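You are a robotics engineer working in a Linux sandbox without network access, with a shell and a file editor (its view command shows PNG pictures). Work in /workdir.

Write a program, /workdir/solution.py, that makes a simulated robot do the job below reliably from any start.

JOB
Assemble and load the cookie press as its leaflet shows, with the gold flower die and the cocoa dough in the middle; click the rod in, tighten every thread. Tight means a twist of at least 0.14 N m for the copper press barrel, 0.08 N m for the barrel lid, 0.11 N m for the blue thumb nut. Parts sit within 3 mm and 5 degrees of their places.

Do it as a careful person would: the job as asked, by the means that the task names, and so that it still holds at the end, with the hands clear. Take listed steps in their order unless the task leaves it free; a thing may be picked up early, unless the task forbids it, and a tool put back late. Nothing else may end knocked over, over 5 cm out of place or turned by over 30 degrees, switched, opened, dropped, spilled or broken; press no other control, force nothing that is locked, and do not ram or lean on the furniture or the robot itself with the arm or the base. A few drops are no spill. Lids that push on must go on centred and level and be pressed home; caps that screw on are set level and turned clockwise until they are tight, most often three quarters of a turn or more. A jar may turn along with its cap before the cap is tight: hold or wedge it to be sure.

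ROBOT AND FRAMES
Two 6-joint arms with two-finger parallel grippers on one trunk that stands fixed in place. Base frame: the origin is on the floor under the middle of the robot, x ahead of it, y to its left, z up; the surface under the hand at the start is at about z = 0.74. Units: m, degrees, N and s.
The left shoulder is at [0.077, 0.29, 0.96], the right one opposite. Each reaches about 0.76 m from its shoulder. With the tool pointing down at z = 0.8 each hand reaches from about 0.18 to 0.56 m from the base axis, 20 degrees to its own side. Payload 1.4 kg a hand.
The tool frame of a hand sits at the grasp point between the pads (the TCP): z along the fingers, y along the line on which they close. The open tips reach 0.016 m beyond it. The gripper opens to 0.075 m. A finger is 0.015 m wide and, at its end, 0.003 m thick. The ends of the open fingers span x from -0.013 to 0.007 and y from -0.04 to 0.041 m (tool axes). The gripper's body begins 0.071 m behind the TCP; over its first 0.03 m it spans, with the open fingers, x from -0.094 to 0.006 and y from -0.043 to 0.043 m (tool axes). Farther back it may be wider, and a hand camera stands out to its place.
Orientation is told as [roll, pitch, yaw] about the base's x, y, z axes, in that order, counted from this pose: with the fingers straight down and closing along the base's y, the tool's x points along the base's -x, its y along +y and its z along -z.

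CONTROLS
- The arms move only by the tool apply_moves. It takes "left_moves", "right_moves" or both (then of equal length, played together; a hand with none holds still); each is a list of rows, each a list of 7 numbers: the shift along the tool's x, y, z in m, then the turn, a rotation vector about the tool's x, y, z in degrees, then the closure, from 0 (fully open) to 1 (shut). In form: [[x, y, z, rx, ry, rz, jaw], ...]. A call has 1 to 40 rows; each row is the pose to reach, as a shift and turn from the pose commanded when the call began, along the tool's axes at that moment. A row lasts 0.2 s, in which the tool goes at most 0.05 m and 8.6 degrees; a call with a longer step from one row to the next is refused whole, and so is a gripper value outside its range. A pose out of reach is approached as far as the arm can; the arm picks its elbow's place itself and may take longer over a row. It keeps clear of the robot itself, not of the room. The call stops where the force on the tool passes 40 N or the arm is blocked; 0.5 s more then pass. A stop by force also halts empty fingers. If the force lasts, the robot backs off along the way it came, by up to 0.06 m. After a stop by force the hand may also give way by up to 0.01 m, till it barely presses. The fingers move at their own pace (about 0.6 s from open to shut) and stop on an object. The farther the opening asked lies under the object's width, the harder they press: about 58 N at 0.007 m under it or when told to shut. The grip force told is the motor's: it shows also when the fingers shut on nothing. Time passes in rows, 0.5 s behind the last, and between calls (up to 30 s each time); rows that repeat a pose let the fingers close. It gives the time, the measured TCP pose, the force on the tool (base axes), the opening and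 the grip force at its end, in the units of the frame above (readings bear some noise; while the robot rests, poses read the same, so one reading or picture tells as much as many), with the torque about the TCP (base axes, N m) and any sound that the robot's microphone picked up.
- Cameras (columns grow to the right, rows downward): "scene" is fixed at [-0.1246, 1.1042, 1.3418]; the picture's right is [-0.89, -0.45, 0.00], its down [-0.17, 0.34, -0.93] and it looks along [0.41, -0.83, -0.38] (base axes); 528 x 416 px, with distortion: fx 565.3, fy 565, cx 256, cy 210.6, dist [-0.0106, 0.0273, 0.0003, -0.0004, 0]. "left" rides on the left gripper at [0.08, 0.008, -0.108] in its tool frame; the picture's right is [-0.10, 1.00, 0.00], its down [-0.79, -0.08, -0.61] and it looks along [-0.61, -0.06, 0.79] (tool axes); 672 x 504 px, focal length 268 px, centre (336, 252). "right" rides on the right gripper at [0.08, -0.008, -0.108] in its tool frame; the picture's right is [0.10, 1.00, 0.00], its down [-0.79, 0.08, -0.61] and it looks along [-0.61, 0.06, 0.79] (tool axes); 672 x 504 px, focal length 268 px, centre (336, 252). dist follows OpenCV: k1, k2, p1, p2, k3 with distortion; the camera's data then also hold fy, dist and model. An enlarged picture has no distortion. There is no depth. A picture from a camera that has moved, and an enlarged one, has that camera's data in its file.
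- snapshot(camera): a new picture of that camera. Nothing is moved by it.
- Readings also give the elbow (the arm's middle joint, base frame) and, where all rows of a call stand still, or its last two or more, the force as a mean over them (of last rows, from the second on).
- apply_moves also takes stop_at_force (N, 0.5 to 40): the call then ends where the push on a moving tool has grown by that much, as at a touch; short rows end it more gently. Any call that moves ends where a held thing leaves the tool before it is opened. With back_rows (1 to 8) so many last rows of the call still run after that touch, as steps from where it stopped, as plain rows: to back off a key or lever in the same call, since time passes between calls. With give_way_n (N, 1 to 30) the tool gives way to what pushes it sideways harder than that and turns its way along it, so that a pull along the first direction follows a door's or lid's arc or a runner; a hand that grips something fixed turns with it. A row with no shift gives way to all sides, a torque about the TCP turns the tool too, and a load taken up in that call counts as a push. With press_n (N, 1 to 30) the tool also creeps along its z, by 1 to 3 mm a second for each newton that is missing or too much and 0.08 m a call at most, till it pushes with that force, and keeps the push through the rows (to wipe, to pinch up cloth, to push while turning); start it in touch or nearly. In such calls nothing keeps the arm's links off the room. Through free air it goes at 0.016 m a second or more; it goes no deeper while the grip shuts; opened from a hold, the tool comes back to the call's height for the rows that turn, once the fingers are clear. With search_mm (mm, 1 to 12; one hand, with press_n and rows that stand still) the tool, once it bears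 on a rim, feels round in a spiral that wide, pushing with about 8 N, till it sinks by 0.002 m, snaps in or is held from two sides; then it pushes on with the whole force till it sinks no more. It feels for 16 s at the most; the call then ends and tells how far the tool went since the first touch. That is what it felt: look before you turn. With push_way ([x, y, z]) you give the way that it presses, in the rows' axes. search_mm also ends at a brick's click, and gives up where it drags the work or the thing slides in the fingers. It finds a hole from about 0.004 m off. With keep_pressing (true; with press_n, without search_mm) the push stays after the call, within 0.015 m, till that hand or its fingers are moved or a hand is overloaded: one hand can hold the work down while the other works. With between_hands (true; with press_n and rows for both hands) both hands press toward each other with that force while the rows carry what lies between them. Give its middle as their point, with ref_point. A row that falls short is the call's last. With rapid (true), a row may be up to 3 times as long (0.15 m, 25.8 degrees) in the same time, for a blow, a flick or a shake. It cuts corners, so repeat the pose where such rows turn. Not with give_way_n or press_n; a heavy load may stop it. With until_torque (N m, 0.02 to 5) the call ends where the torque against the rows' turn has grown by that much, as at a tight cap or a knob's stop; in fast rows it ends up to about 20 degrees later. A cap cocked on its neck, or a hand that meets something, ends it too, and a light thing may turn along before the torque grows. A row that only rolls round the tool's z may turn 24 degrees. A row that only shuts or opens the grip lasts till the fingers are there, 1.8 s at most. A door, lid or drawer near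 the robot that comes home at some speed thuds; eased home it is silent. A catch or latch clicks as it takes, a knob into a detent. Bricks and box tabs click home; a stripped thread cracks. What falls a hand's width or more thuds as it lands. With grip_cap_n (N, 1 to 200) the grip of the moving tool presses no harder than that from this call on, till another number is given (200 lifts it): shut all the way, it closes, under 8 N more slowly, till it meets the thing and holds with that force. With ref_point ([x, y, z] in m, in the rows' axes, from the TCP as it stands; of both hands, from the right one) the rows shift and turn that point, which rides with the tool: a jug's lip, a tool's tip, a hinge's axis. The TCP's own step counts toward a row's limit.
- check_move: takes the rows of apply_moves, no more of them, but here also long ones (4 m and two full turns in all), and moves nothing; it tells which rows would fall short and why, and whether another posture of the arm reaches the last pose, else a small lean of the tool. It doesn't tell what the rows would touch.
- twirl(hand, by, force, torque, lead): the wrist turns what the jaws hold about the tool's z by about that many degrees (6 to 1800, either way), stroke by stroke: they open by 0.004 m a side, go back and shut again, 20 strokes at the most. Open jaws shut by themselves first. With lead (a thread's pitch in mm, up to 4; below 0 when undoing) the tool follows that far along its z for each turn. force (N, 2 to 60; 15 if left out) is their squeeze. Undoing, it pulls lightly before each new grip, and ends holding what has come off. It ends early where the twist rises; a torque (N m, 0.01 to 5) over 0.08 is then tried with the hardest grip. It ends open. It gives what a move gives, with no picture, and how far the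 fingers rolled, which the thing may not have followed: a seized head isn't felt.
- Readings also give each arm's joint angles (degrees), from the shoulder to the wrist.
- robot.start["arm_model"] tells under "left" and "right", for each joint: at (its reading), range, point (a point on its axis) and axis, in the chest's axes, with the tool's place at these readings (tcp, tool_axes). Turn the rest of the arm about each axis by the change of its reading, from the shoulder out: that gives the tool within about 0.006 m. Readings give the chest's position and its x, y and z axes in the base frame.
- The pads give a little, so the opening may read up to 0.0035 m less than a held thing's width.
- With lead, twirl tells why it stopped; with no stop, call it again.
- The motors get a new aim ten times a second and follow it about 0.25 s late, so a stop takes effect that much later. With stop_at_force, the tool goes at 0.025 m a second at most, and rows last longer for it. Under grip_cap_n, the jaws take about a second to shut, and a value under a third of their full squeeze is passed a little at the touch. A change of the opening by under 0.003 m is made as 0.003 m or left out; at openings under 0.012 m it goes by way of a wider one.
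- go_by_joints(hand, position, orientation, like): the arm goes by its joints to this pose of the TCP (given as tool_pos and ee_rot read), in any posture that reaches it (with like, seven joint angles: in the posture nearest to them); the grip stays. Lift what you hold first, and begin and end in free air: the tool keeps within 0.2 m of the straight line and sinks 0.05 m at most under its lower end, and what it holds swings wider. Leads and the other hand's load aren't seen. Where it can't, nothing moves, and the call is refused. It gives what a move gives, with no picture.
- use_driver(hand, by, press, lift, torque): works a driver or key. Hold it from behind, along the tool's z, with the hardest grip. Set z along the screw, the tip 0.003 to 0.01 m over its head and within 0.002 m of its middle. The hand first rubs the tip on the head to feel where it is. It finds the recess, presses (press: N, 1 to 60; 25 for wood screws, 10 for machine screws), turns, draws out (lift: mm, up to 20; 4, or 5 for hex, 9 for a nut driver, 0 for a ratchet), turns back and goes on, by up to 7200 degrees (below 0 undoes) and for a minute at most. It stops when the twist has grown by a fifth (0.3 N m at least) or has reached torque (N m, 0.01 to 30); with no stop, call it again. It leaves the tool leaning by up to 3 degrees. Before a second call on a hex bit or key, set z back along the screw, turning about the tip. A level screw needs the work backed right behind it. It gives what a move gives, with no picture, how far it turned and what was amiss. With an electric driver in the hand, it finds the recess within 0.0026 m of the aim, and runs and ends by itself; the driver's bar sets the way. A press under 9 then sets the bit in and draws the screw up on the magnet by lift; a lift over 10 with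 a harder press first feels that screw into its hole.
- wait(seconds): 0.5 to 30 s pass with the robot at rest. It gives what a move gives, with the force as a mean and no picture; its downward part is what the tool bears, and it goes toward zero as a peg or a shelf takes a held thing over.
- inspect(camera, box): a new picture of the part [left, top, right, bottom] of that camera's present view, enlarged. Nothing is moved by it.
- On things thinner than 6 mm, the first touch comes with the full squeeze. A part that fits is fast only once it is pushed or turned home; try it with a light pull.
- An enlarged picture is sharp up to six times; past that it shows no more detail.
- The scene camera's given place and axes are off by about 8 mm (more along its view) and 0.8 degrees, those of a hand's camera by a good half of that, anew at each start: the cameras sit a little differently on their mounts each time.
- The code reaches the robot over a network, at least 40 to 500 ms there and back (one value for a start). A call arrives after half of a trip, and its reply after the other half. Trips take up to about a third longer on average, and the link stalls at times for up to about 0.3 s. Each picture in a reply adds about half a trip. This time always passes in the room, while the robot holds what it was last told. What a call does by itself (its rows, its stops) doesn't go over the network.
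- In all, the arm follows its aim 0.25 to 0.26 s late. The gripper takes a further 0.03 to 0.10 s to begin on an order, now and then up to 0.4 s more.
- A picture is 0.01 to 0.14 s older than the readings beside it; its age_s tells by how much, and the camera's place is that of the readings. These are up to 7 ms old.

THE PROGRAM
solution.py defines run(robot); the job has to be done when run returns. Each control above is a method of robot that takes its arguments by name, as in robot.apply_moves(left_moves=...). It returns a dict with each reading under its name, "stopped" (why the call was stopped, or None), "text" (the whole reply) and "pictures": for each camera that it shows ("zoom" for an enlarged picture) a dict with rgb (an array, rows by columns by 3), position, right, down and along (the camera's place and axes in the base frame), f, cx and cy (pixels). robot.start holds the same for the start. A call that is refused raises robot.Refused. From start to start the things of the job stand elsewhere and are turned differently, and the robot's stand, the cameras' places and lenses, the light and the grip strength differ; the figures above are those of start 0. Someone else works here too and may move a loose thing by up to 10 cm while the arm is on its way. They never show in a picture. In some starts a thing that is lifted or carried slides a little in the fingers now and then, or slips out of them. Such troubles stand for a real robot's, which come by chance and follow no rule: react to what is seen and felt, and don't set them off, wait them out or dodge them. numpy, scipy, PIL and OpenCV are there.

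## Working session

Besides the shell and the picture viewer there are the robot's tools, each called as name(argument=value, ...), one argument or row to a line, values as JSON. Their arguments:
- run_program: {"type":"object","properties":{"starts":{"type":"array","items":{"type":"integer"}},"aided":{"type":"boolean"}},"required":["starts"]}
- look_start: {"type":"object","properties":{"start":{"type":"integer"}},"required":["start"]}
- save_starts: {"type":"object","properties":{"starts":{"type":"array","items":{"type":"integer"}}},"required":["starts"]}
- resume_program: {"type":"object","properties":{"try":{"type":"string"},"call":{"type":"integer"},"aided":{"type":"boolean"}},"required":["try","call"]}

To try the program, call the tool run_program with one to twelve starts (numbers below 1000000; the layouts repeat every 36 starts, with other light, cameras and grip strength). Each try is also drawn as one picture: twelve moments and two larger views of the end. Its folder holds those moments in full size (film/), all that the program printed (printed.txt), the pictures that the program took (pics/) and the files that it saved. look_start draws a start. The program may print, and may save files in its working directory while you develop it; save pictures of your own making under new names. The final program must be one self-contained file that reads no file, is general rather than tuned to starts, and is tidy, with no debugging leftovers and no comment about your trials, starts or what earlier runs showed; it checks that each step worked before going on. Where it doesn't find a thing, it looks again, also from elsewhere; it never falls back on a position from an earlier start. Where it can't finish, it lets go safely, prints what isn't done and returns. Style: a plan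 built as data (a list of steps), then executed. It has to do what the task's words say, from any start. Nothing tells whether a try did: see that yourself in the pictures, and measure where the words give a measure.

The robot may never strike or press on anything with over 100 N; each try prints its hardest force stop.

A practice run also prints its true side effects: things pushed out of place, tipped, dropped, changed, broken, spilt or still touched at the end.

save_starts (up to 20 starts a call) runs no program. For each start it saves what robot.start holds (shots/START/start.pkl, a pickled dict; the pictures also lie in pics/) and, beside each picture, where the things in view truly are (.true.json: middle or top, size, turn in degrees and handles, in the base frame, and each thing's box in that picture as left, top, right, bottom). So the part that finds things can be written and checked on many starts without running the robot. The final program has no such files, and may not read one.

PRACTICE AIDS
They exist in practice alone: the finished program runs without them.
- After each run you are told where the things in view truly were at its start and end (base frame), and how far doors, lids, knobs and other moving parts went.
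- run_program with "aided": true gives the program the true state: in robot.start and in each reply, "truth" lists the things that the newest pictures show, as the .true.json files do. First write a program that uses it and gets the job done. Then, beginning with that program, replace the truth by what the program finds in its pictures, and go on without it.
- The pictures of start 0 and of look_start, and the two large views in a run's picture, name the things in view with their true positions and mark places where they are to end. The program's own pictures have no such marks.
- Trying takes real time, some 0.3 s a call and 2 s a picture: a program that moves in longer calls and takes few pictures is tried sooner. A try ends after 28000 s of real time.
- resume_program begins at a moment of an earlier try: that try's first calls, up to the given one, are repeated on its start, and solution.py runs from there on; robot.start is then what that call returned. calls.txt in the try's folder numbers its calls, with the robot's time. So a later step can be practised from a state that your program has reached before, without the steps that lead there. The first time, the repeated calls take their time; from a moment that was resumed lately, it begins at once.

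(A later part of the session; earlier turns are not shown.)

```bash
cd /workdir && cat src/job.py
```

```text
# --- The job ----------------------------------------------------------------------------------------------------------

PLAN = [
    ("survey", "table"),
    ("stand", "foot"),
    ("insert", "die"),
    ("insert", "barrel"),
    ("screw", "barrel"),
    ("insert", "honey"),
    ("insert", "cocoa"),
    ("insert", "honey"),
    ("insert", "piston"),
    ("insert", "rod"),
    ("click", "rod"),
    ("insert", "lid"),
    ("screw", "lid"),
    ("inspect", "rod"),
    ("insert", "handle"),
    ("insert", "nut"),
    ("screw", "nut"),
    ("leave", "press"),
]
ATTEMPTS = 8
DOUGH_BED, DOUGH_STEP, ROD_LENGTH = 0.02, 0.0294, 0.094
# Where the hands meet to turn a die over, and the die's pose when turned over.
MEETING, DIE_OVER = np.array([0.4, 0, 0.97]), pose(0.0078 * UP, rot([math.pi, 0, 0]))
# The point of the palm that taps the rod, the jaws' opening meanwhile, its height before and how deep it is aimed.
PALM_POINT, TAP_OPENING, TAP_FROM = np.array([-0.06, 0, -0.0645]), 0.038, 0.07
TAP_DEPTHS = np.arange(0.013, 0.034, 0.0007)
# How far ahead and aside a part is aimed, one after the other, until it goes in.
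AIMS = np.array([(0.3, 0), (1.2, 0), (-0.7, 0), (2, 0), (0.6, 0.8), (0.6, -0.8), (-1.5, 0)]) * 0.0013


def across(tool, ahead, aside):
    """A level shift: square to the line on which the fingers close, and along it."""
    return ahead * np.cross(tool[:3, 1], UP) + aside * tool[:3, 1]


class Job:
    """The steps of the plan. Each can be begun again after trouble."""

    def __init__(self, robot):
        self.world = World(robot)
        self.eyes, self.planner, self.hands = Eyes(self.world), Planner(self.world), Hands(self.world)
        self.worker, self.foot, self.part, self.lost, self.levels = None, None, None, None, {}

    def do(self, action, name):
        """Do one step of the plan, recovering and beginning it again after trouble."""
        trouble = self.part = None
        for _ in range(ATTEMPTS):
            if self.world.heard("crash"):
                raise Trouble("something has broken")
            try:
                if trouble:
                    self.recover(trouble)
                return getattr(self, action)(name)
            except (Trouble, self.world.robot.Refused) as error:
                print(f"{action} {name}: {error}")
                trouble = error
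        raise trouble

    def loose(self, name):
        """The part of that name that is still to be put into the press."""
        unused = (thing for thing in self.world.things if thing.name == name and thing not in self.world.pressed)
        self.part = self.part or next(unused)
        return self.part

    def survey(self, _):
        """Look over the table with both hands' cameras; again from other postures if something is missing."""
        pictures = []
        for arm in self.world.arms:
            at_start = self.world.robot.start["pictures"][arm.side]
            if arm.mount is arm.told_mount and not arm.find_mount(arm.adopt(at_start)):
                arm.find_mount(arm.picture())
        for arm in self.world.arms[::-1]:
            pictures += self.eyes.look_round(arm, SURVEY[arm.side])
        missing = self.eyes.take_stock(pictures)
        if missing:
            for arm in self.world.arms[::-1]:
                pictures += self.eyes.look_round(arm, np.array(SURVEY[arm.side]) + [10, -3, 6, -6, 0, -20])
            missing = self.eyes.take_stock(pictures)
        if missing:
            raise Trouble("not found: " + ", ".join(missing))

    def carrier(self, thing):
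        return next((arm for arm in self.world.arms if arm.held is thing), None)

    def put_aside(self, thing, move):
        if not np.isfinite(move.cost):
            if thing.name == "die":
                self.draw_out(thing)
            raise Lost(thing, "where a hand can get at it")
        self.hands.take(thing, move)
        self.hands.set_down(move.arm, move.end)

    def stand(self, name):
        """Put the foot where one hand can work from above and the other reach in from the side."""
        world, planner = self.world, self.planner
        self.foot, world.pressed = world.named(name), []
        self.worker, in_the_way = planner.choose_site()
        for thing in in_the_way:
            anywhere = [(np.zeros(len(PARTS[thing.name].grasps)), PARTS[thing.name].grasps)] * 2
            self.put_aside(thing, planner.detour(thing, self.worker, anywhere))
        if np.linalg.norm((self.foot.T[:3, 3] - planner.site)[:2]) > 0.012:
            ends = planner.each_arm(planner.handling, self.foot, pose(planner.site))
            move = planner.best_move(self.foot, planner.each_arm(planner.handling, self.foot, self.foot.T), ends)
            if not np.isfinite(move.cost):
                self.put_aside(self.foot, planner.detour(self.foot, self.worker, ends))
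                move = planner.best_move(self.foot, planner.each_arm(planner.handling, self.foot, self.foot.T), ends)
            self.put_aside(self.foot, move)
        world.pressed = [self.foot]

    def entries(self, thing):
        """Poses in which a part can go into the press.

        The handle has to fit the square, and leave the rod free to be held."""
        entry = pose(apply(self.foot.T, PARTS[thing.name].entry * UP))
        if thing.name != "handle":
            return entry @ TURNS
        yaws = azimuth(self.world.named("rod").T[:3, 0]) + np.arange(0, 360, 90)
        costs = self.planner.hold(self.worker, self.foot.T[:3, 3], yaws)[0]
        return spun(entry, yaws[costs <= costs.min() + 1])

    def fetch(self, thing):
        """Take a part in a grasp in which it can go into the press, by way of a free spot if that is easier."""
        planner = self.planner
        ends = planner.each_arm(planner.fitting, thing, self.entries(thing))
        for last in (False, True):
            move = planner.best_move(thing, planner.each_arm(planner.handling, thing, thing.T), ends)
            direct = last or move.cost < 7 or thing.name == "rod"
            aside = Move(np.inf) if direct else planner.detour(thing, self.worker, ends)
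            if np.isfinite(move.cost) and move.cost <= aside.cost:
                return self.hands.take(thing, move)
            self.put_aside(thing, aside)

    def turn_over(self, giver):
        """Pass a die that is held upside down to the other hand, which takes it from the other face."""
        die, taker, part, planner = giver.held, self.world.other(giver), PARTS["die"], self.planner
        facing = spun(pose(MEETING), (-40, -20, 0, 20, 40)) @ pose(axes=rot([-giver.sign * math.pi / 2, 0, 0]))
        poses = np.vstack(facing[:, None] @ TURNS)
        grasps = spun(DIE_OVER, (90, -90))[:, None] @ part.grasps
        down = np.min([planner.handling(taker, die, lie)[0] for lie in planner.lies(die, self.worker)], 0)
        costs = (planner.awkwardness(giver, poses @ inv(die.grip), 0, part.width) + 3 * down[:, None]
                 + planner.awkwardness(taker, poses @ grasps[:, :, None], 0, part.opening))
        if not np.isfinite(costs.min()):
            raise Trouble("the die cannot be turned over as it is held")
        way, lean, turn = np.unravel_index(costs.argmin(), costs.shape)
        self.hands.approach(giver, poses[turn] @ inv(die.grip), 0)
        self.hands.feel(giver)
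        self.hands.take_over(taker, grasps[way, lean])
        die.grip = die.grip @ DIE_OVER

    def line_up(self, arm, thing):
        """Look at the press past the held part. Gives the part's poses at its entry and where it is let go."""
        world, hands, part = self.world, self.hands, PARTS[thing.name]
        ends = self.entries(thing)
        over = max(world.top() - ends[0, 2, 3], 0) + 0.008
        tools = ends @ inv(thing.grip)
        costs = self.planner.awkwardness(arm, tools, over, arm.width, [thing] + world.pressed)
        ahead, aside, higher = part.view
        views = np.array([[shifted(tool, (over + up * higher) * UP + across(tool, ahead, side * aside))
                           for up in (1, 0) for side in (1, -1)] for tool in tools])
        looking = self.planner.awkwardness(arm, views, 0, arm.width, [thing] + world.pressed)
        costs = costs[:, None] + 0.3 * looking + [0, 0, 2, 2]
        if not np.isfinite(costs.min()):
            raise Trouble(f"the {thing.name} cannot be put in as it is held")
        best = np.unravel_index(costs.argmin(), costs.shape)
        hands.approach(arm, views[best], 0)
        hands.feel(arm)
        if thing.name in ("die", "lid", "handle", "nut") and fingertips(inv(thing.grip)) < part.tip - 0.0045:
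            raise Trouble(f"the {thing.name} sits too deep in the fingers")
        hands.spot(arm, self.foot, least=0.3)
        axes, target = ends[best[0], :3, :3], self.foot
        if thing.name in ("rod", "lid", "handle", "nut"):
            target = world.named("piston" if thing.name == "rod" else "rod")
            hands.spot(arm, target, LEANING, 0.25)
        if thing.name == "handle":
            self.read_square(arm, target)
            axes = rot(UP * wrap(angle_about(UP, axes[:, 0], target.T[:3, 0]), math.pi / 2)) @ axes
        level = apply(inv(target.T), self.foot.T[:3, 3])[2]
        entry = pose(apply(target.T, (level + max(part.entry, 0.21 * (thing.name == "lid"))) * UP), axes)
        entry[2, 3] = self.foot.T[2, 3] + part.entry
        base = self.foot if thing.name == "lid" else target
        x, y, _ = apply(base.T, (part.release[0] + (base is target) * level) * UP)
        end = pose([x, y, self.foot.T[2, 3] + part.release[0]], axes)
        arm.slide(shifted(entry, over * UP) @ inv(thing.grip), speed=0.012)
        return entry, end

    def read_square(self, arm, rod):
        """Measure how the square on the rod is turned."""
        picture = self.hands.close_up(arm, Thing("square", rod.T, [SQUARE]), 0.012)
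        spread = [0.0003] * 3 + [0.002, 0.002, 0.2]
        fits = [self.world.find(picture, rod, spread, guess=rod.T @ turn, count=1, only=[SQUARE]) for turn in TURNS[:6]]
        fit = max(filter(None, fits), key=lambda fit: fit.support, default=None)
        if fit:
            rod.T = pose(rod.T[:3, 3], fit.T[:3, :3])

    def insert(self, name):
        """Put a part into the press."""
        world, hands, part = self.world, self.hands, PARTS[name]
        thing = self.loose(name)
        if thing in world.pressed:
            return
        if not self.carrier(thing):
            self.fetch(thing)
        arm = self.carrier(thing)
        if name == "die" and hands.upside_down(arm):
            self.turn_over(arm)
            raise Trouble("the die lay upside down and has to be taken anew")
        for ahead, aside in AIMS:
            end = self.offer(arm, -ahead if name == "nut" else ahead, aside)
            if self.entered(arm):
                break
            hands.rise(arm, world.top() + 0.008 - world.pose_of(thing)[2, 3])
        else:
            raise Trouble(f"the {name} does not go in")
        hands.let_go(arm, 0.03 if name == "piston" else min(part.opening + 0.006, 0.075))
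        thing.T = pose([*end[:2, 3], self.foot.T[2, 3] + self.rest_height(thing)], end[:3, :3])
        lowest = apply(arm.tool, [0, 0, 0.016])[2]
        hands.rise(arm, max(world.top(), thing.corners()[:, 2].max()) + 0.012 - lowest)
        if not self.seated(thing, arm):
            raise Lost(thing, "in its place")

    def offer(self, arm, ahead, aside):
        """Centre the held part over the press by sight, a little ahead and aside, and lower it. Gives its goal."""
        hands, thing = self.hands, arm.held
        entry, end = self.line_up(arm, thing)
        shift = across(arm.tool, ahead, aside)
        hands.bring(arm, shifted(entry, shift + 0.003 * UP))
        for _ in range(3):
            shift += hands.sight(arm)
            miss = (self.world.pose_of(thing) - shifted(entry, shift))[:3, 3]
            if np.linalg.norm(miss * [1, 1, 0.3]) < 0.0008:
                break
            hands.bring(arm, shifted(entry, shift), 0.0006)
        step = 0.002 if thing.name in ("rod", "handle", "nut") else 0.003
        hands.lower(arm, shifted(entry, shift), shifted(end, shift), step)
        return end

    def entered(self, arm):
        """Whether the held part is far enough in to be let go.

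        The foot's mouth is shallow, so there it has to look centred too. Dough that meets the rim swings unfelt."""
        name, shallow = arm.held.name, arm.held.name in ("die", "barrel")
        if shallow:
            self.hands.sight(arm)
        elif PARTS[name].force is None:
            self.hands.feel(arm)
            if tilt(self.world.pose_of(arm.held)) > 8:
                raise Trouble("the dough has caught on the barrel's rim")
        at = (self.world.pose_of(arm.held) - self.foot.T)[:3, 3]
        if at[2] < PARTS[name].release[1] and not (shallow and np.linalg.norm(at[:2]) > 0.002):
            return True
        return name in THREADS and self.caught(arm)

    def seated(self, thing, arm=None):
        return self.in_place(thing, arm) or thing.name == "die" and self.prod(thing)

    def point_at(self, point, ignore):
        """Bring the shut fingers of a hand over a point. Gives the arm, and its pose with their tips there."""
        tools = np.vstack(pose(point) @ TURNS @ top_grasps(0, (0, 20, 34))[:, None])
        costs = np.array(self.planner.each_arm(self.planner.awkwardness, tools, 0.03, 0, ignore))
        if not np.isfinite(costs.min()):
            raise Trouble("neither hand can reach the die")
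        which, best = np.unravel_index(costs.argmin(), costs.shape)
        self.hands.approach(self.world.arms[which], tools[best], 0.035, 0.001)
        return self.world.arms[which], tools[best]

    def draw_out(self, die):
        """Pull, with a fingertip in it, a die that lies too close to something to be taken."""
        place = np.r_[die.middle()[:2], TABLE + 0.008]
        arm, tool = self.point_at(place, [die, self.world.named("die holder")])
        way = self.planner.free_way(arm, die, 0.045)
        arm.slide(tool, speed=0.003)
        arm.slide(shifted(tool, way - 0.004 * UP), speed=0.004)
        self.hands.rise(arm, 0.04)

    def prod(self, die):
        """Push down, with the shut fingers, a die that hangs aslant in the foot. Tells whether it is in place then."""
        hands = self.hands
        arm, tool = self.point_at(apply(self.foot.T, PARTS["die"].rest * UP), [die, self.foot])
        tool = shifted(tool, -self.foot.T[:3, 3])
        hands.spot(arm, self.foot, least=0.3)
        arm.slide(shifted(tool, self.foot.T[:3, 3] + 0.022 * UP), within=0.0015)
        arm.slide(shifted(tool, self.foot.T[:3, 3]), speed=0.003)
        hands.rise(arm, 0.03)
        return self.in_place(die)

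    def caught(self, arm):
        """Lift a little to see if the held part's thread has taken, so that the press comes along; then set it back."""
        world, hands, foot = self.world, self.hands, self.foot
        low, before = world.pose_of(arm.held), arm.tool
        hands.rise(arm, 0.012)
        lifted = arm.tool
        if arm.held.name == "barrel":
            arm.slide(shifted(lifted, self.planner.free_way(arm, foot, 0.028)))
        picture = hands.close_up(arm, foot, 0.02)
        guesses = foot.T, arm.tool @ inv(before) @ foot.T
        fits = [hands.find_press(picture, T, NEARBY * [0.8, 0.8, 0.6, 3, 3, 1]) for T in guesses]
        left, carried = [fit.merit if fit else 0 for fit in fits]
        arm.slide(lifted)
        if carried < max(left, 0.3):
            return False
        hands.lower(arm, world.pose_of(arm.held), shifted(low, -0.005 * UP), 0.003)
        return True

    def rest_height(self, thing):
        doughs = sum(PARTS[other.name].force is None for other in self.world.pressed)
        return PARTS[thing.name].rest or DOUGH_BED + DOUGH_STEP * doughs

    def peer(self, aside, turn):
        """Bring the working hand's camera over the press, at a distance from its axis."""
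        arm, axis = self.worker, self.foot.T[:3, 3] * [1, 1, 0]
        yaws = azimuth(axis - arm.base) + turn + np.arange(-30, 31, 15)
        height = (self.world.top() + 0.035) * UP
        tools = np.array([pose(axis + (0.08 - aside) * heading(yaw) + height, hand_axes(yaw, -lean))
                          for yaw in yaws for lean in (0, 15, 30)])
        costs = self.planner.awkwardness(arm, tools, 0, 0.075)
        if np.isfinite(costs.min()):
            self.hands.approach(arm, tools[costs.argmin()], 0, 0.075)
        return arm

    def in_place(self, thing, arm=None):
        """Look, if need be from several sides, whether a part lies where it should in the press.

        If so, it counts as a part of the press from now on."""
        world, brittle, before = self.world, PARTS[thing.name].force is None, thing.T
        world.pressed.append(thing)
        height = self.rest_height(thing) - DOUGH_STEP * brittle
        thing.T = upright(before, apply(self.foot.T, height * UP))
        views = [(0.012, 0), (0.012, 60), (0.012, -60)] if brittle else [(0.07, 0), (0.07, 70), (0.05, -70)]
        for view in ([None] if arm and not brittle else []) + views:
            eye = self.peer(*view) if view else arm
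            try:
                self.hands.spot(eye, self.foot, least=0.3)
                self.hands.spot(eye, thing, PERCHED, 0.5 if brittle else 0.35)
            except Lost:
                continue
            at = inv(self.foot.T) @ thing.T
            play, lean = (0.008, 9) if brittle else (0.0045, 4.5)
            if abs(at[2, 3] - height) < play and np.linalg.norm(at[:2, 3]) < 0.004 and tilt(at) < lean:
                return True
        world.pressed.remove(thing)
        return False

    def click(self, name):
        """Tap the rod home with the palm, a little deeper each time; a lasting push would crush the dough."""
        world, hands, arm = self.world, self.hands, self.worker
        rod = world.named(name)
        if not world.heard("snap"):
            tools = pose(apply(rod.T, ROD_LENGTH * UP)) @ TURNS @ pose(axes=FINGERS_DOWN) @ pose(-PALM_POINT)
            costs = self.planner.awkwardness(arm, tools, TAP_FROM, TAP_OPENING, world.pressed)
            if not np.isfinite(costs.min()):
                raise Trouble("the hand cannot get over the rod")
            hands.approach(arm, tools[costs.argmin()], TAP_FROM, TAP_OPENING)
            hands.spot(arm, self.foot, least=0.3)
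            hands.spot(arm, rod, PERCHED, 0.3)
            x, y, _ = apply(rod.T, ROD_LENGTH * UP)
            touch = pose([x, y, self.foot.T[2, 3] + PARTS[name].rest + ROD_LENGTH], tools[costs.argmin(), :3, :3])
            arm.slide(shifted(touch, TAP_FROM * UP) @ pose(-PALM_POINT), within=0.0015, point=PALM_POINT, rise=1)
            arm.relax()
            over = arm.chain.forward(arm.aim + arm.offsets)
            for depth in TAP_DEPTHS:
                arm.flick(shifted(over, -(TAP_FROM + depth) * UP))
                if arm.stopped or world.heard("snap") or world.heard("crash"):
                    break
            hands.rise(arm, max(touch[2, 3] + TAP_FROM - apply(arm.tool, PALM_POINT)[2], 0))
        if not world.heard("snap"):
            raise Trouble("the rod did not click")
        rod.T = shifted(rod.T, -0.002 * UP)

    def inspect(self, name):
        """See how the square on the rod is turned, so that the handle can be taken to match."""
        arm, rod = self.peer(0.07, 0), self.world.named(name)
        self.hands.spot(arm, self.foot, least=0.3)
        self.hands.spot(arm, rod, LEANING, 0.25)
        self.read_square(arm, rod)

    def hold_rod(self):
        """Take hold of the rod under the handle with the other hand, so that it cannot turn with the nut.

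        Should the rod slip as the nut gets tight, the handle comes round against the fingers and stops it."""
        world, hands, holder = self.world, self.hands, self.world.other(self.worker)
        (cost,), (tool,) = self.planner.hold(self.worker, self.foot.T[:3, 3], [azimuth(world.named("handle").T[:3, 0])])
        if not np.isfinite(cost):
            raise Trouble("the other hand cannot reach the rod")
        hold = shifted(tool, -self.foot.T[:3, 3])
        hands.approach(holder, tool @ pose([0, 0, -HOLD_WAY]), 0, PARTS["rod"].opening)
        for back, spread in ((0.025, 1.3 * ON_TABLE), (0, NEARBY)):
            hands.spot(holder, self.foot, spread, 0.3)
            holder.slide(shifted(hold, self.foot.T[:3, 3]) @ pose([0, 0, -back]), within=0.001 + back / 10, point=PAD)
        holder.anchored = True
        hands.shut(holder, world.named("rod"), FULL_GRIP)
        return holder.q

    def release_rod(self):
        holder = self.world.other(self.worker)
        if holder.anchored:
            holder.set_jaw(PARTS["rod"].opening)
            holder.slide(holder.tool @ pose([0, 0, -HOLD_WAY]))
            holder.anchored = False

    def screw(self, name):
        """Run a part down its thread stroke by stroke and tighten it, pushing so that the foot cannot turn along."""
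        world, hands, arm = self.world, self.hands, self.worker
        thing, part, thread = world.named(name), PARTS[name], THREADS[name]
        other = self.hold_rod() if name == "nut" else None
        yaws = self.planner.sweep(arm, thing, thing.T[:3, 3], other)
        if len(yaws) < 8:
            raise Trouble(f"there is no room to turn the {name}")
        grasps = spun(np.eye(4), yaws) @ thread.grasp
        tools = pose(thing.T[:3, 3] + 0.026 * UP) @ grasps
        best = self.planner.awkwardness(arm, tools, 0, part.opening, world.pressed).argmin()
        above, grasp = tools[best], grasps[best]
        hands.approach(arm, above, 0, part.opening)
        self.levels.setdefault(name, self.level(arm, thing))
        arm.slide(pose(thing.T[:3, 3]) @ grasp)
        self.tighten(arm, thing, yaws)
        hands.rise(arm, above[2, 3] - arm.tool[2, 3])
        arm.slide(above, speed=0.02)
        self.release_rod()
        if self.levels[name] - self.level(arm, thing) < part.rest - thread.seat - 0.0025:
            raise Trouble(f"the {name} is not screwed home")
        thing.T = self.foot.T @ pose(thread.seat * UP)
        if name != "nut":
            self.foot.body.append((thing.body[0][0], pose(thread.seat * UP)))
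            world.things.remove(thing)
            world.pressed.remove(thing)

    def tighten(self, arm, thing, yaws):
        """Turn in long strokes within a range of yaws, then in short steps until the twist is that of its thread."""
        hands, thread = self.hands, THREADS[thing.name]
        sweep, stiff, tight = yaws[0] - yaws[-1], False, False
        while not tight:
            left = 360 * thread.turns - 40 - thing.screwed
            if left < -400:
                raise Trouble(f"the {thing.name} does not get tight")
            freely = left > 20 and not stiff
            stroke = min(left if freely else 70, sweep)
            grip = hands.turn_to(arm, thing, yaws[0] - (sweep - stroke) / 2)
            if freely:
                angles = np.linspace(0, stroke, int(stroke / (45 if thread.push else 110)) + 2)[1:]
                stiff = hands.twist(arm, thing, grip, angles, thread.push, 0.6 * thread.twist) is not None
            else:
                twist = hands.twist(arm, thing, grip, np.arange(5, stroke + 1, 5), 1.3 * thread.push, thread.twist)
                stiff, tight = False, twist is not None and twist > thread.twist
            arm.set_jaw(PARTS[thing.name].opening)

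    def level(self, arm, thing):
        """Measure how high a part sits on the press."""
        self.hands.spot(arm, self.foot, least=0.3)
        self.hands.spot(arm, thing, PERCHED, 0.3)
        return (inv(self.foot.T) @ thing.T)[2, 3]

    def leave(self, _):
        for arm in self.world.arms:
            self.world.park(arm)

    def recover(self, trouble):
        """Get the hands clear, look for what is lost, and put down what is held, to be taken anew."""
        world, hands = self.world, self.hands
        lost = self.lost = trouble.thing if isinstance(trouble, Lost) else self.lost
        for arm in sorted(world.arms, key=lambda arm: arm.anchored):
            if arm.anchored:
                self.release_rod()
                continue
            if arm.held and not hands.holds(arm):
                lost = self.lost = arm.held
                hands.let_go(arm, PARTS[lost.name].opening)
                lost.T = shifted(lost.T, (TABLE - lost.corners()[:, 2].min()) * UP)
            elif not arm.held and arm.jaw > 0.99:
                arm.set_jaw(min(arm.width + 0.016, 0.075))
            load = arm.held.corners(world.pose_of(arm.held))[:, 2] if arm.held else []
            low = min([apply(arm.tool, [0, 0, 0.016])[2], *load])
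            near = world.pressed and np.linalg.norm((arm.tool - self.foot.T)[:2, 3]) < 0.07
            if low < (world.top() + 0.008 if near else TABLE + 0.05):
                hands.rise(arm, (world.top() + 0.012 if near else TABLE + 0.055) - low)
        for arm in world.arms:
            if arm.held is lost is not None:
                self.release_unseen(arm)
        if lost:
            self.find_again(lost)
            self.lost = None
        for arm in world.arms:
            if arm.held and arm.held.name != "rod":
                self.put_back(arm)

    def release_unseen(self, arm):
        """Open the fingers on a part that no longer shows between them, low over a free spot in case it is there."""
        thing, last = arm.held, self.world.pose_of(arm.held)
        try:
            self.put_back(arm)
        except Lost:
            thing.T = shifted(last, (TABLE - last[2, 3]) * UP)
        if arm.held:
            self.hands.let_go(arm, PARTS[thing.name].opening)

    def put_back(self, arm):
        """Put the held part down on a free spot, if the hand can reach one."""
        thing = arm.held
        lies = np.array([T @ turn for T in self.planner.lies(thing, self.worker) for turn in TURNS])
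        if not len(lies):
            return
        tools = lies @ inv(thing.grip)
        lifts = overhang(tools)
        tools[:, 2, 3] += lifts
        costs = self.planner.awkwardness(arm, tools, PARTS[thing.name].rise, opening_for(thing)) + 500 * lifts
        if np.isfinite(costs.min()):
            self.hands.set_down(arm, lies[costs.argmin()])

    def find_again(self, thing):
        """Look for a part that was moved or has fallen; it may have fallen into its place."""
        world = self.world
        if thing in world.pressed:
            self.eyes.look_for(self.foot)
        elif thing is self.part and world.on_press(thing.middle(), 0.07) and self.seated(thing):
            return
        elif thing.name == "rod":
            holder = world.named("rod holder")
            if self.eyes.look_for(holder):
                thing.T = shifted(holder.T, 0.008 * UP)
        elif not self.eyes.look_for(thing) and not world.on_press(thing.middle()):
            raise Lost(thing, "to be seen anywhere")

    def give_up(self):
        """Leave nothing in the hands, and the hands clear."""
        self.lost = None
        for step in (lambda: self.recover(Trouble()), lambda: self.leave(None)):
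            try:
                step()
            except Exception as error:
                print(f"while letting go: {error}")


def run(robot):
    """Carry out the plan; where a step cannot be done, let go and tell what is left."""
    job = Job(robot)
    for count, (action, name) in enumerate(PLAN):
        try:
            job.do(action, name)
        except Exception as error:
            job.give_up()
            print(f"Stopped: {error}. Not done: " + ", ".join(" ".join(step) for step in PLAN[count:]))
            return
    print("The cookie press is assembled and loaded.")
```

```bash
cd /workdir && cat src/world.py src/shapes.py; cat t106.py; cat dv.py
```

```text
# --- The table and what stands on it ----------------------------------------------------------------------------------

# Changes of the joint angles that raise the hand.
LIFTS = np.radians([(0, -8, 0, 4, 0, 0), (0, -8, -8, 12, 0, 0), (0, -18, 0, 6, 0, 0), (0, -18, -14, 20, 0, 0),
                    (0, -30, 0, 5, 0, 0), (0, -30, -20, 20, 0, 0), (0, -45, -10, 10, 0, 0)])


class Thing:
    """Something on the table: a list of (shape, pose) pairs and the pose T of the whole."""

    def __init__(self, name, T=None, shapes=None):
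        self.name, self.T = name, T
        self.body = [(shape, np.eye(4)) for shape in shapes or SHAPES[name]]
        self.grip, self.screwed = None, 0.0

    def solids(self, T=None):
        T = self.T if T is None else T
        return [(shape, T @ at) for shape, at in self.body]

    def corners(self, T=None):
        return np.vstack([apply(at, shape.corners) for shape, at in self.solids(T)])

    def middle(self, T=None):
        corners = self.corners(T)
        return (corners.min(0) + corners.max(0)) / 2

    def distance(self, points):
        return np.min([shape.distance(apply(inv(at), points)) for shape, at in self.solids()], 0)


class World:
    """What the robot knows of the table, and moves that keep clear of it."""

    def __init__(self, robot):
        self.robot = robot
        self.left, self.right = self.arms = [Arm(robot, "left"), Arm(robot, "right")]
        self.things, self.pressed, self.shunned = [], [], []
        self.shelf = Thing("shelf", np.eye(4))
        self.table = None

    def named(self, name):
        return next(thing for thing in self.things if thing.name == name)

    def heard(self, sound):
        return any(sound in arm.heard for arm in self.arms)

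    def on_press(self, point, within=0.03):
        return bool(self.pressed) and np.linalg.norm((point - self.pressed[0].T[:3, 3])[:2]) < within

    def top(self):
        """How high the press reaches."""
        return max(thing.corners()[:, 2].max() for thing in self.pressed)

    def move(self, thing, T):
        """Note a thing's new pose; the foot takes along what is built on it."""
        for rider in self.pressed[1:] if thing.name == "foot" else []:
            rider.T = T @ inv(thing.T) @ rider.T
        thing.T = T

    def press(self):
        """The foot and all that is built on it, as one thing."""
        whole = Thing("press", self.pressed[0].T, [FOOT])
        whole.body = [(shape, inv(whole.T) @ T) for thing in self.pressed for shape, T in thing.solids()]
        return whole

    def inside(self, points):
        """How far the points lie within the table's outline."""
        return -(points[..., :2] @ self.table[:, :2].T + self.table[:, 2]).max(-1)

    def ground(self, thing, point):
        """The height above the table at which a thing would stand at a point."""
        for bed in self.standing():
            if bed.name in BEDS.get(thing.name, ()) and bed.distance(np.r_[point[:2], TABLE + 0.002]) < 0:
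                return BEDS[thing.name][bed.name]
        return 0.0

    def other(self, arm):
        return self.right if arm is self.left else self.left

    def standing(self, ignore=()):
        return [thing for thing in self.things if thing.T is not None and thing.grip is None and thing not in ignore]

    def clearance(self, arm, q, width=None, ignore=(), alone=False):
        """Least distance of the arm from all else for each posture in q; alone omits its load and the other arm."""
        centres, radii = arm.balls(q, width)
        guard = np.r_[radii[:-9] + 0.02, radii[-9] + 0.002]
        over_table = (centres[..., 2] - radii - TABLE + 0.006).min(-1)
        room = np.minimum(over_table, (self.shelf.distance(centres[..., :-8, :]) - guard).min(-1))
        if not alone:
            room = np.minimum(room, self.apart(arm, q, width, self.other(arm).q) - 0.005)
        if arm.held and not alone:
            tool = arm.chain.forward(q)
            corners = carried(tool, arm.held.corners(arm.held.grip))
            room = np.minimum(room, corners[..., 2].min(-1) - TABLE + 0.01)
            centres, radii = np.concatenate([centres, corners], -2), np.r_[radii, np.zeros(corners.shape[-2])]
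        for thing in self.standing(ignore):
            corners = thing.corners()
            near = np.all((centres > corners.min(0) - 0.08) & (centres < corners.max(0) + 0.08), -1)
            if near.any():
                distance = np.full(near.shape, 0.08)
                distance[near] = thing.distance(centres[near])
                room = np.minimum(room, (distance - radii).min(-1))
        return room

    def apart(self, arm, q, width, others):
        """Least distance of the arm from the other one, whose joint angles are given."""
        (mine, radii), (theirs, sizes) = arm.balls(q, width), self.other(arm).balls(others)
        distance = np.linalg.norm(mine[..., radii > 0.003, None, :] - theirs[sizes > 0.003], axis=-1)
        return (distance - radii[radii > 0.003, None] - sizes[sizes > 0.003]).min((-1, -2))

    def ways_up(self, arm, q):
        """Joint paths that lift the hand from a posture, the lowest first: straight up, or by raising the arm."""
        ways = [np.array([q, np.clip(q + lift, arm.chain.low + 0.03, arm.chain.high - 0.03)]) for lift in LIFTS]
        straight = np.array([shifted(arm.chain.forward(q), height * UP) for height in np.arange(1, 9) * 0.03])
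        path, room = arm.chain.solve(straight)
        ways += [np.vstack([q, path[:count]]) for count in (2, 4, 6, 8) if room[:count].min() > 0.03]
        return [q[None]] + sorted(ways, key=lambda way: arm.chain.forward(way[-1])[2, 3])

    def ways_round(self, arm, q):
        """Joint paths that lift the hand from a posture after the sidestep that leaves it the most room to rise."""
        steps = [length * heading(angle) + rise * UP
                 for length in (0.03, 0.06, 0.1) for rise in (0, 0.03) for angle in range(0, 360, 30)]
        up = np.outer(np.arange(1, 9) * 0.025, UP)
        shifts = np.array([np.vstack([np.outer(np.arange(1, 7) / 6, step), step + up]) for step in steps])
        tool = arm.chain.forward(q)
        paths, room = arm.chain.solve(np.array([[shifted(tool, shift) for shift in way] for way in shifts]))
        clear = np.where(room > 0.03, self.clearance(arm, paths), [-1] * 6 + [0.015] * 8).clip(max=0.03)
        step = np.vstack([q, paths[np.argmax(clear.min(1) + clear.mean(1)), :6]])
        return [np.vstack([step[:-1], way]) for way in self.ways_up(arm, step[-1])]

    def route(self, arm, ups, downs):
        """The first clear joint path from a way up to a way down, else the least tight one, and the room it lacks."""
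        ends, best = self.clearance(arm, np.array([ups[0][0], downs[0][0]])), (np.inf, None)
        for a, b in sorted(np.ndindex(len(ups), len(downs)), key=lambda ab: (max(ab), sum(ab))):
            via = np.vstack([ups[a], downs[b][::-1]])
            path = np.vstack([np.linspace(p, n, int(np.abs(n - p).max() / 0.035) + 2)[1:]
                              for p, n in zip(via, via[1:])])
            at = arm.chain.forward(path)[:, :3, 3]
            gone = np.cumsum(np.linalg.norm(np.diff(at, axis=0, prepend=[arm.tool[:3, 3]]), axis=1))
            wanted = np.minimum(np.minimum(ends[0] + 0.15 * gone, ends[1] + 0.15 * (gone[-1] - gone)) - 0.002, 0.022)
            clear = self.clearance(arm, path)
            if clear.min() > min(*ends, 0.006) - 0.003:
                best = min(best, ((wanted - clear).max(), path), key=first)
            if best[0] <= 0:
                break
        return best

    def travel(self, arm, goal, speed=0.035):
        """Go to a pose by the joints, over or round what is in the way. A pose with no way to it is shunned later."""
        end, room = arm.chain.solve(goal)
        if room < -0.02:
            raise Trouble(f"the {arm.side} arm cannot reach there")
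        ups, downs = self.ways_up(arm, arm.q), self.ways_up(arm, end)
        lack, path = self.route(arm, ups, downs)
        if lack > 0.008:
            lack, path = self.route(arm, ups + self.ways_round(arm, arm.q), downs + self.ways_round(arm, end))
        if path is None:
            self.shunned.append(goal)
            raise Trouble(f"the {arm.side} arm has no free way")
        if arm.adrift and self.clearance(arm, arm.q[None])[0] > 0.012:
            arm.regain_aim()
        arm.follow(path, speed if lack < 0.008 else speed / 2)
        arm.expect_free()
        if arm.adrift and self.clearance(arm, end[None])[0] > 0.012:
            arm.regain_aim()
            arm.follow([end], speed)

    def park(self, arm):
        goal = pose(arm.base + 0.25 * heading(25 * arm.sign) + 0.98 * UP, hand_axes(25 * arm.sign))
        if gap(arm.tool, goal)[0] > 0.03:
            self.travel(arm, goal)

    def covers(self, picture, thing):
        """Solids that may hide a part of the thing, in the camera's frame."""
        back = inv(picture.T)
        pixels = picture.project(apply(back, thing.corners(self.pose_of(thing))))
        found = list(picture.hand)
        for other in self.things:
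            if other is not thing and other.T is not None and not (thing.name == "press" and other in self.pressed):
                for shape, T in other.solids(back @ self.pose_of(other)):
                    theirs = picture.project(apply(T, shape.corners))
                    if np.all(theirs.max(0) > pixels.min(0) - 8) and np.all(theirs.min(0) < pixels.max(0) + 8):
                        found.append((shape, T))
        other = self.other(picture.arm)
        return found + [(shape, back @ T) for shape, T in other.hand_solids() + self.shelf.solids()]

    def pose_of(self, thing):
        for arm in self.arms:
            if arm.held is thing:
                thing.T = arm.tool @ thing.grip
        return thing.T

    def find(self, picture, thing, spread, axes=np.eye(3), guess=None, count=3, only=()):
        """Fit a thing, or only some of its shapes, near where it should be. The fit's T is in the base frame.

        spread tells how far it may be off along and about the axes."""
        guess = self.pose_of(thing) if guess is None else guess
        back = inv(picture.T)
        body = [solid for solid in thing.body if not only or solid[0] in only]
        left_out = [solid for solid in thing.solids(back @ guess) if only and solid[0] not in only]
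        covers = self.covers(picture, thing) + left_out
        fit = locate(picture, body, back @ guess, back @ pose(thing.middle(guess), axes), spread, covers, count)
        if fit:
            fit.T = picture.T @ fit.T
        return fit

    def calibrate(self, sightings, pictures):
        """Joint offsets, the arms' stands and the things' places from sightings.

        A sighting is a picture, a thing, and the thing's middle in the camera's frame."""
        things = list({id(thing): thing for _, thing, _ in sightings}.values())
        which = np.array([things.index(thing) for _, thing, _ in sightings])
        side = np.array([self.arms.index(picture.arm) for picture, _, _ in sightings])
        readings = np.array([picture.reading for picture, _, _ in sightings])
        seen = np.array([point for _, _, point in sightings])
        middles = np.array([thing.middle() for thing in things])
        sizes = np.array([np.ptp(thing.corners(), axis=0).max() for thing in things])[which]
        far = np.linalg.norm(seen, axis=1)
        doubt = np.tile([0.035] * 6 + [0.003] * 3 + [0.006] * 2 + [0.004] * 3, 2)

        def errors(x):
            places = middles + np.c_[x[28:].reshape(-1, 2), np.zeros(len(things))]
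            miss = np.zeros(seen.shape)
            for k, arm in enumerate(self.arms):
                offsets, chain, mount = arm.corrected(x[14 * k:14 * k + 14])
                T = chain.forward(readings[side == k] + offsets) @ mount
                ways = places[which[side == k]] - T[:, :3, 3]
                miss[side == k] = np.einsum("nji,nj->ni", T[:, :3, :3], ways) - seen[side == k]
            deep = np.sum(miss * seen, 1) / far
            across = (miss - deep[:, None] * seen / far[:, None]) / (0.0005 + 0.002 * far[:, None])
            return np.r_[across.ravel(), deep / (0.001 + 0.0015 * far ** 2 / sizes)], x[:28] / doubt

        x = np.r_[self.left.errors, self.right.errors, np.zeros(2 * len(things))]
        for scale in (20, 5, 2, 1.5):
            weights = 1 / np.sqrt(1 + (errors(x)[0] / scale) ** 2)
            x = optimize.least_squares(lambda x: np.concatenate([e * w for e, w in zip(errors(x), (weights, 1))]), x,
                                       x_scale=0.01, max_nfev=8).x
        for arm, found in zip(self.arms, x[:28].reshape(2, 14)):
            arm.errors = found
            arm.offsets, arm.chain, arm.mount = arm.corrected(found)
        for thing, shift in zip(things, x[28:].reshape(-1, 2)):
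            thing.T = shifted(thing.T, [*shift, 0])
        for picture in pictures:
            picture.arm.place(picture)


# --- The shapes of the things, in mm ----------------------------------------------------------------------------------


def rounded(length, width, radius):
    a = np.radians([0, 30, 60, 90])
    corner = np.array([length, width]) / 2 - radius + radius * np.stack([np.cos(a), np.sin(a)], 1)
    half = np.vstack([corner, corner[::-1] * [-1, 1]])
    return np.vstack([half, -half])


def rectangle(length, width):
    return np.array([(1, 1), (-1, 1), (-1, -1), (1, -1)]) * [length / 2, width / 2]


def ring(middle, radius):
    loop = [middle + radius * heading(angle) for angle in range(0, 361, 30)]
    return list(zip(loop, loop[1:]))


FOOT = Turned([(39, 0), (40, 0), (40, 3), (28.5, 15.6), (28.5, 32), (27.5, 33), (25.7, 33), (24.5, 31.5), (24.5, 17),
               (20, 17), (20, 13), (25, 13)], [1, 2, 5, 6, 9, 10], [2, 3])
DIE = Turned([(0, 0), (22.5, 0), (23.5, 1), (23.5, 6.8), (20.3, 6.8), (20.3, 1.9), (0, 1.9)], [2, 3, 4, 5], [2])
HOLES = Lines(1000 * DIE.corners,
              sum((ring(1.9 * UP + 10.4 * heading(a), 3.5) for a in range(0, 360, 60)), ring(1.9 * UP, 2.95)))
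BARREL = Turned([(22, 0), (23.2, 0), (23.7, 0.9), (23.7, 9), (24, 9.2), (24, 97.5), (26.5, 100), (24, 101), (24, 111.3),
                 (23.3, 112), (22, 112)], [0, 2, 6, 7, 9, 10], [4, 7])
DOUGH = Turned([(0, 0), (18, 0), (19.5, 1.6), (19.5, 25.2), (18.3, 28.6), (10, 29.7), (0, 30)],
               [], [2], soft=[1, 2, 3, 4])
PISTON = Turned([(0, 0), (19.5, 0), (20.5, 1.4), (20.5, 10), (19.5, 11), (9, 11), (9, 26), (6.35, 26),
                 (5.3, 25), (5.3, 11), (0, 11)], [2, 3, 4, 6, 7, 8], [2, 5])
SHAFT = Turned([(0, 0), (5, 0), (5, 71.9), (0, 71.9)], [1, 2], [1])
SQUARE = prism(rectangle(7.07, 7.07), 72, 82, uprights=True, floor=False)
STUD = Turned([(0, 82.1), (2.85, 82.1), (2.85, 84.5), (2.85, 92.5), (2, 94), (0, 94)], [4], [2, 3])
LID = Turned([(25, 0), (27, 0), (28.2, 1.5), (28.2, 12.8), (26.7, 15.4), (10.9, 15.4), (9.9, 22.3), (6.5, 22.3),
              (5.6, 21.3), (5.6, 12), (25, 12)], [4, 5, 6, 7, 8], [2], soft=[1, 2, 3])
HANDLE = prism(rounded(88, 20, 8), 0, 12, [rectangle(9, 9)])
NUT = Turned([(0, 0), (11.5, 0), (12.6, 1.5), (12.6, 12.7), (11.5, 14.7), (6, 16.8), (0, 17)],
             [], [2], soft=[1, 2, 3, 4, 5])
PLATE = Turned([(0, 0), (62, 0), (83, 8), (83, 11), (76, 11), (60, 3.7), (0, 3.7)], [3], [])
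ROD_HOLDER = prism(rectangle(56, 56), 0, 32, uprights=True)
DIE_HOLDER = prism(rectangle(236, 60), 0, 12, uprights=True)
SHELF = prism(rectangle(320, 920), 800, 850)
from dv import *
run='runs/111_start120'; L=loadlog(run); pf=picfiles(run,L); job=loadstate(run+'/state_06.pkl'); W=job.world
pics=[]
for n,name,args,r in L:
    if name=='snapshot' and 270<n<=321:
        arm=getattr(W,args['camera']); arm.width=.075; pics.append(arm.adopt(picdata(pf[n])))
ims=[]
P=np.array([0.479,0.204,0.759])
for p in pics:
    s=apply(inv(p.T),P); px=p.project(s[None])[0]
    if s[2]>0 and 40<px[0]<632 and 40<px[1]<464 and not p.hides(px[None])[0]:
        x,y=px.astype(int); ims.append((s[2],cv2.resize(p.rgb[y-40:y+40,x-40:x+40],None,fx=3.5,fy=3.5,interpolation=cv2.INTER_CUBIC)))
ims.sort(key=first); savemont([i for _,i in ims[:8]],cols=4)
pickle.dump(None,open('/tmp/x','wb'))
import sys,json,pickle,glob,os,time
_S=os.environ.get('SRC','src')
for _m in open(f'/workdir/{_S}/ORDER').read().split(): exec(compile(open(f'/workdir/{_S}/{_m}.py').read(),f'/workdir/{_S}/{_m}.py','exec'))
_s=open('/workdir/exp/dev.py').read(); exec(_s[_s.index('NAMES ='):_s.index('def tell_truth')]); exec(_s[_s.index('def draw'):_s.index('_find =')])
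from PIL import Image
np.set_printoptions(precision=2,suppress=True,linewidth=200)
def picdata(f):
    d=json.load(open(f[:-4]+'.json')); d['rgb']=np.array(Image.open(f).convert('RGB')); return d
def loadpic(f):
    d=picdata(f); p=Picture(d); p.T=camera_pose(d); p.name=f
    return p
def loadlog(run):
    L=[]; f=open(run+'/log.pkl','rb')
    while True:
        try: L.append(pickle.load(f))
        except EOFError: return L
class Fake:
    def __init__(s,run):
        s.L=loadlog(run); s.start=dict(s.L[0][3]); s.start['pictures']={h:picdata(f'{run}/pics/000_{h}.png') for h in ('left','right')}
def savemont(imgs,out='v/a.png',cols=3,scale=1):
    if scale!=1: imgs=[cv2.resize(i,None,fx=scale,fy=scale,interpolation=cv2.INTER_AREA) for i in imgs]
    h=max(i.shape[0] for i in imgs); w=max(i.shape[1] for i in imgs); rows=(len(imgs)+cols-1)//cols
    M=np.zeros((h*rows,w*cols,3),np.uint8)
    for k,i in enumerate(imgs): M[(k//cols)*h:(k//cols)*h+i.shape[0],(k%cols)*w:(k%cols)*w+i.shape[1]]=i
    Image.fromarray(M).save(out)
class Loader(pickle.Unpickler):
    def persistent_load(self, p):
        return None if p[0] in('robot','none') else PARTS[p[1]] if p[0] == 'part' else globals()[p[1]]
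def loadstate(f):
    job=Loader(open(f,'rb')).load()[1]; job.__dict__.setdefault('lost', None); job.world.__dict__.setdefault('shunned', []); return job
def picfiles(run,L):
    fs=sorted([f for f in glob.glob(run+'/pics/*.png') if not os.path.basename(f).startswith('000')],key=lambda f:int(os.path.basename(f).split('_')[0]))
    return dict(zip([x[0] for x in L if x[1] in('inspect','snapshot')],fs))
```

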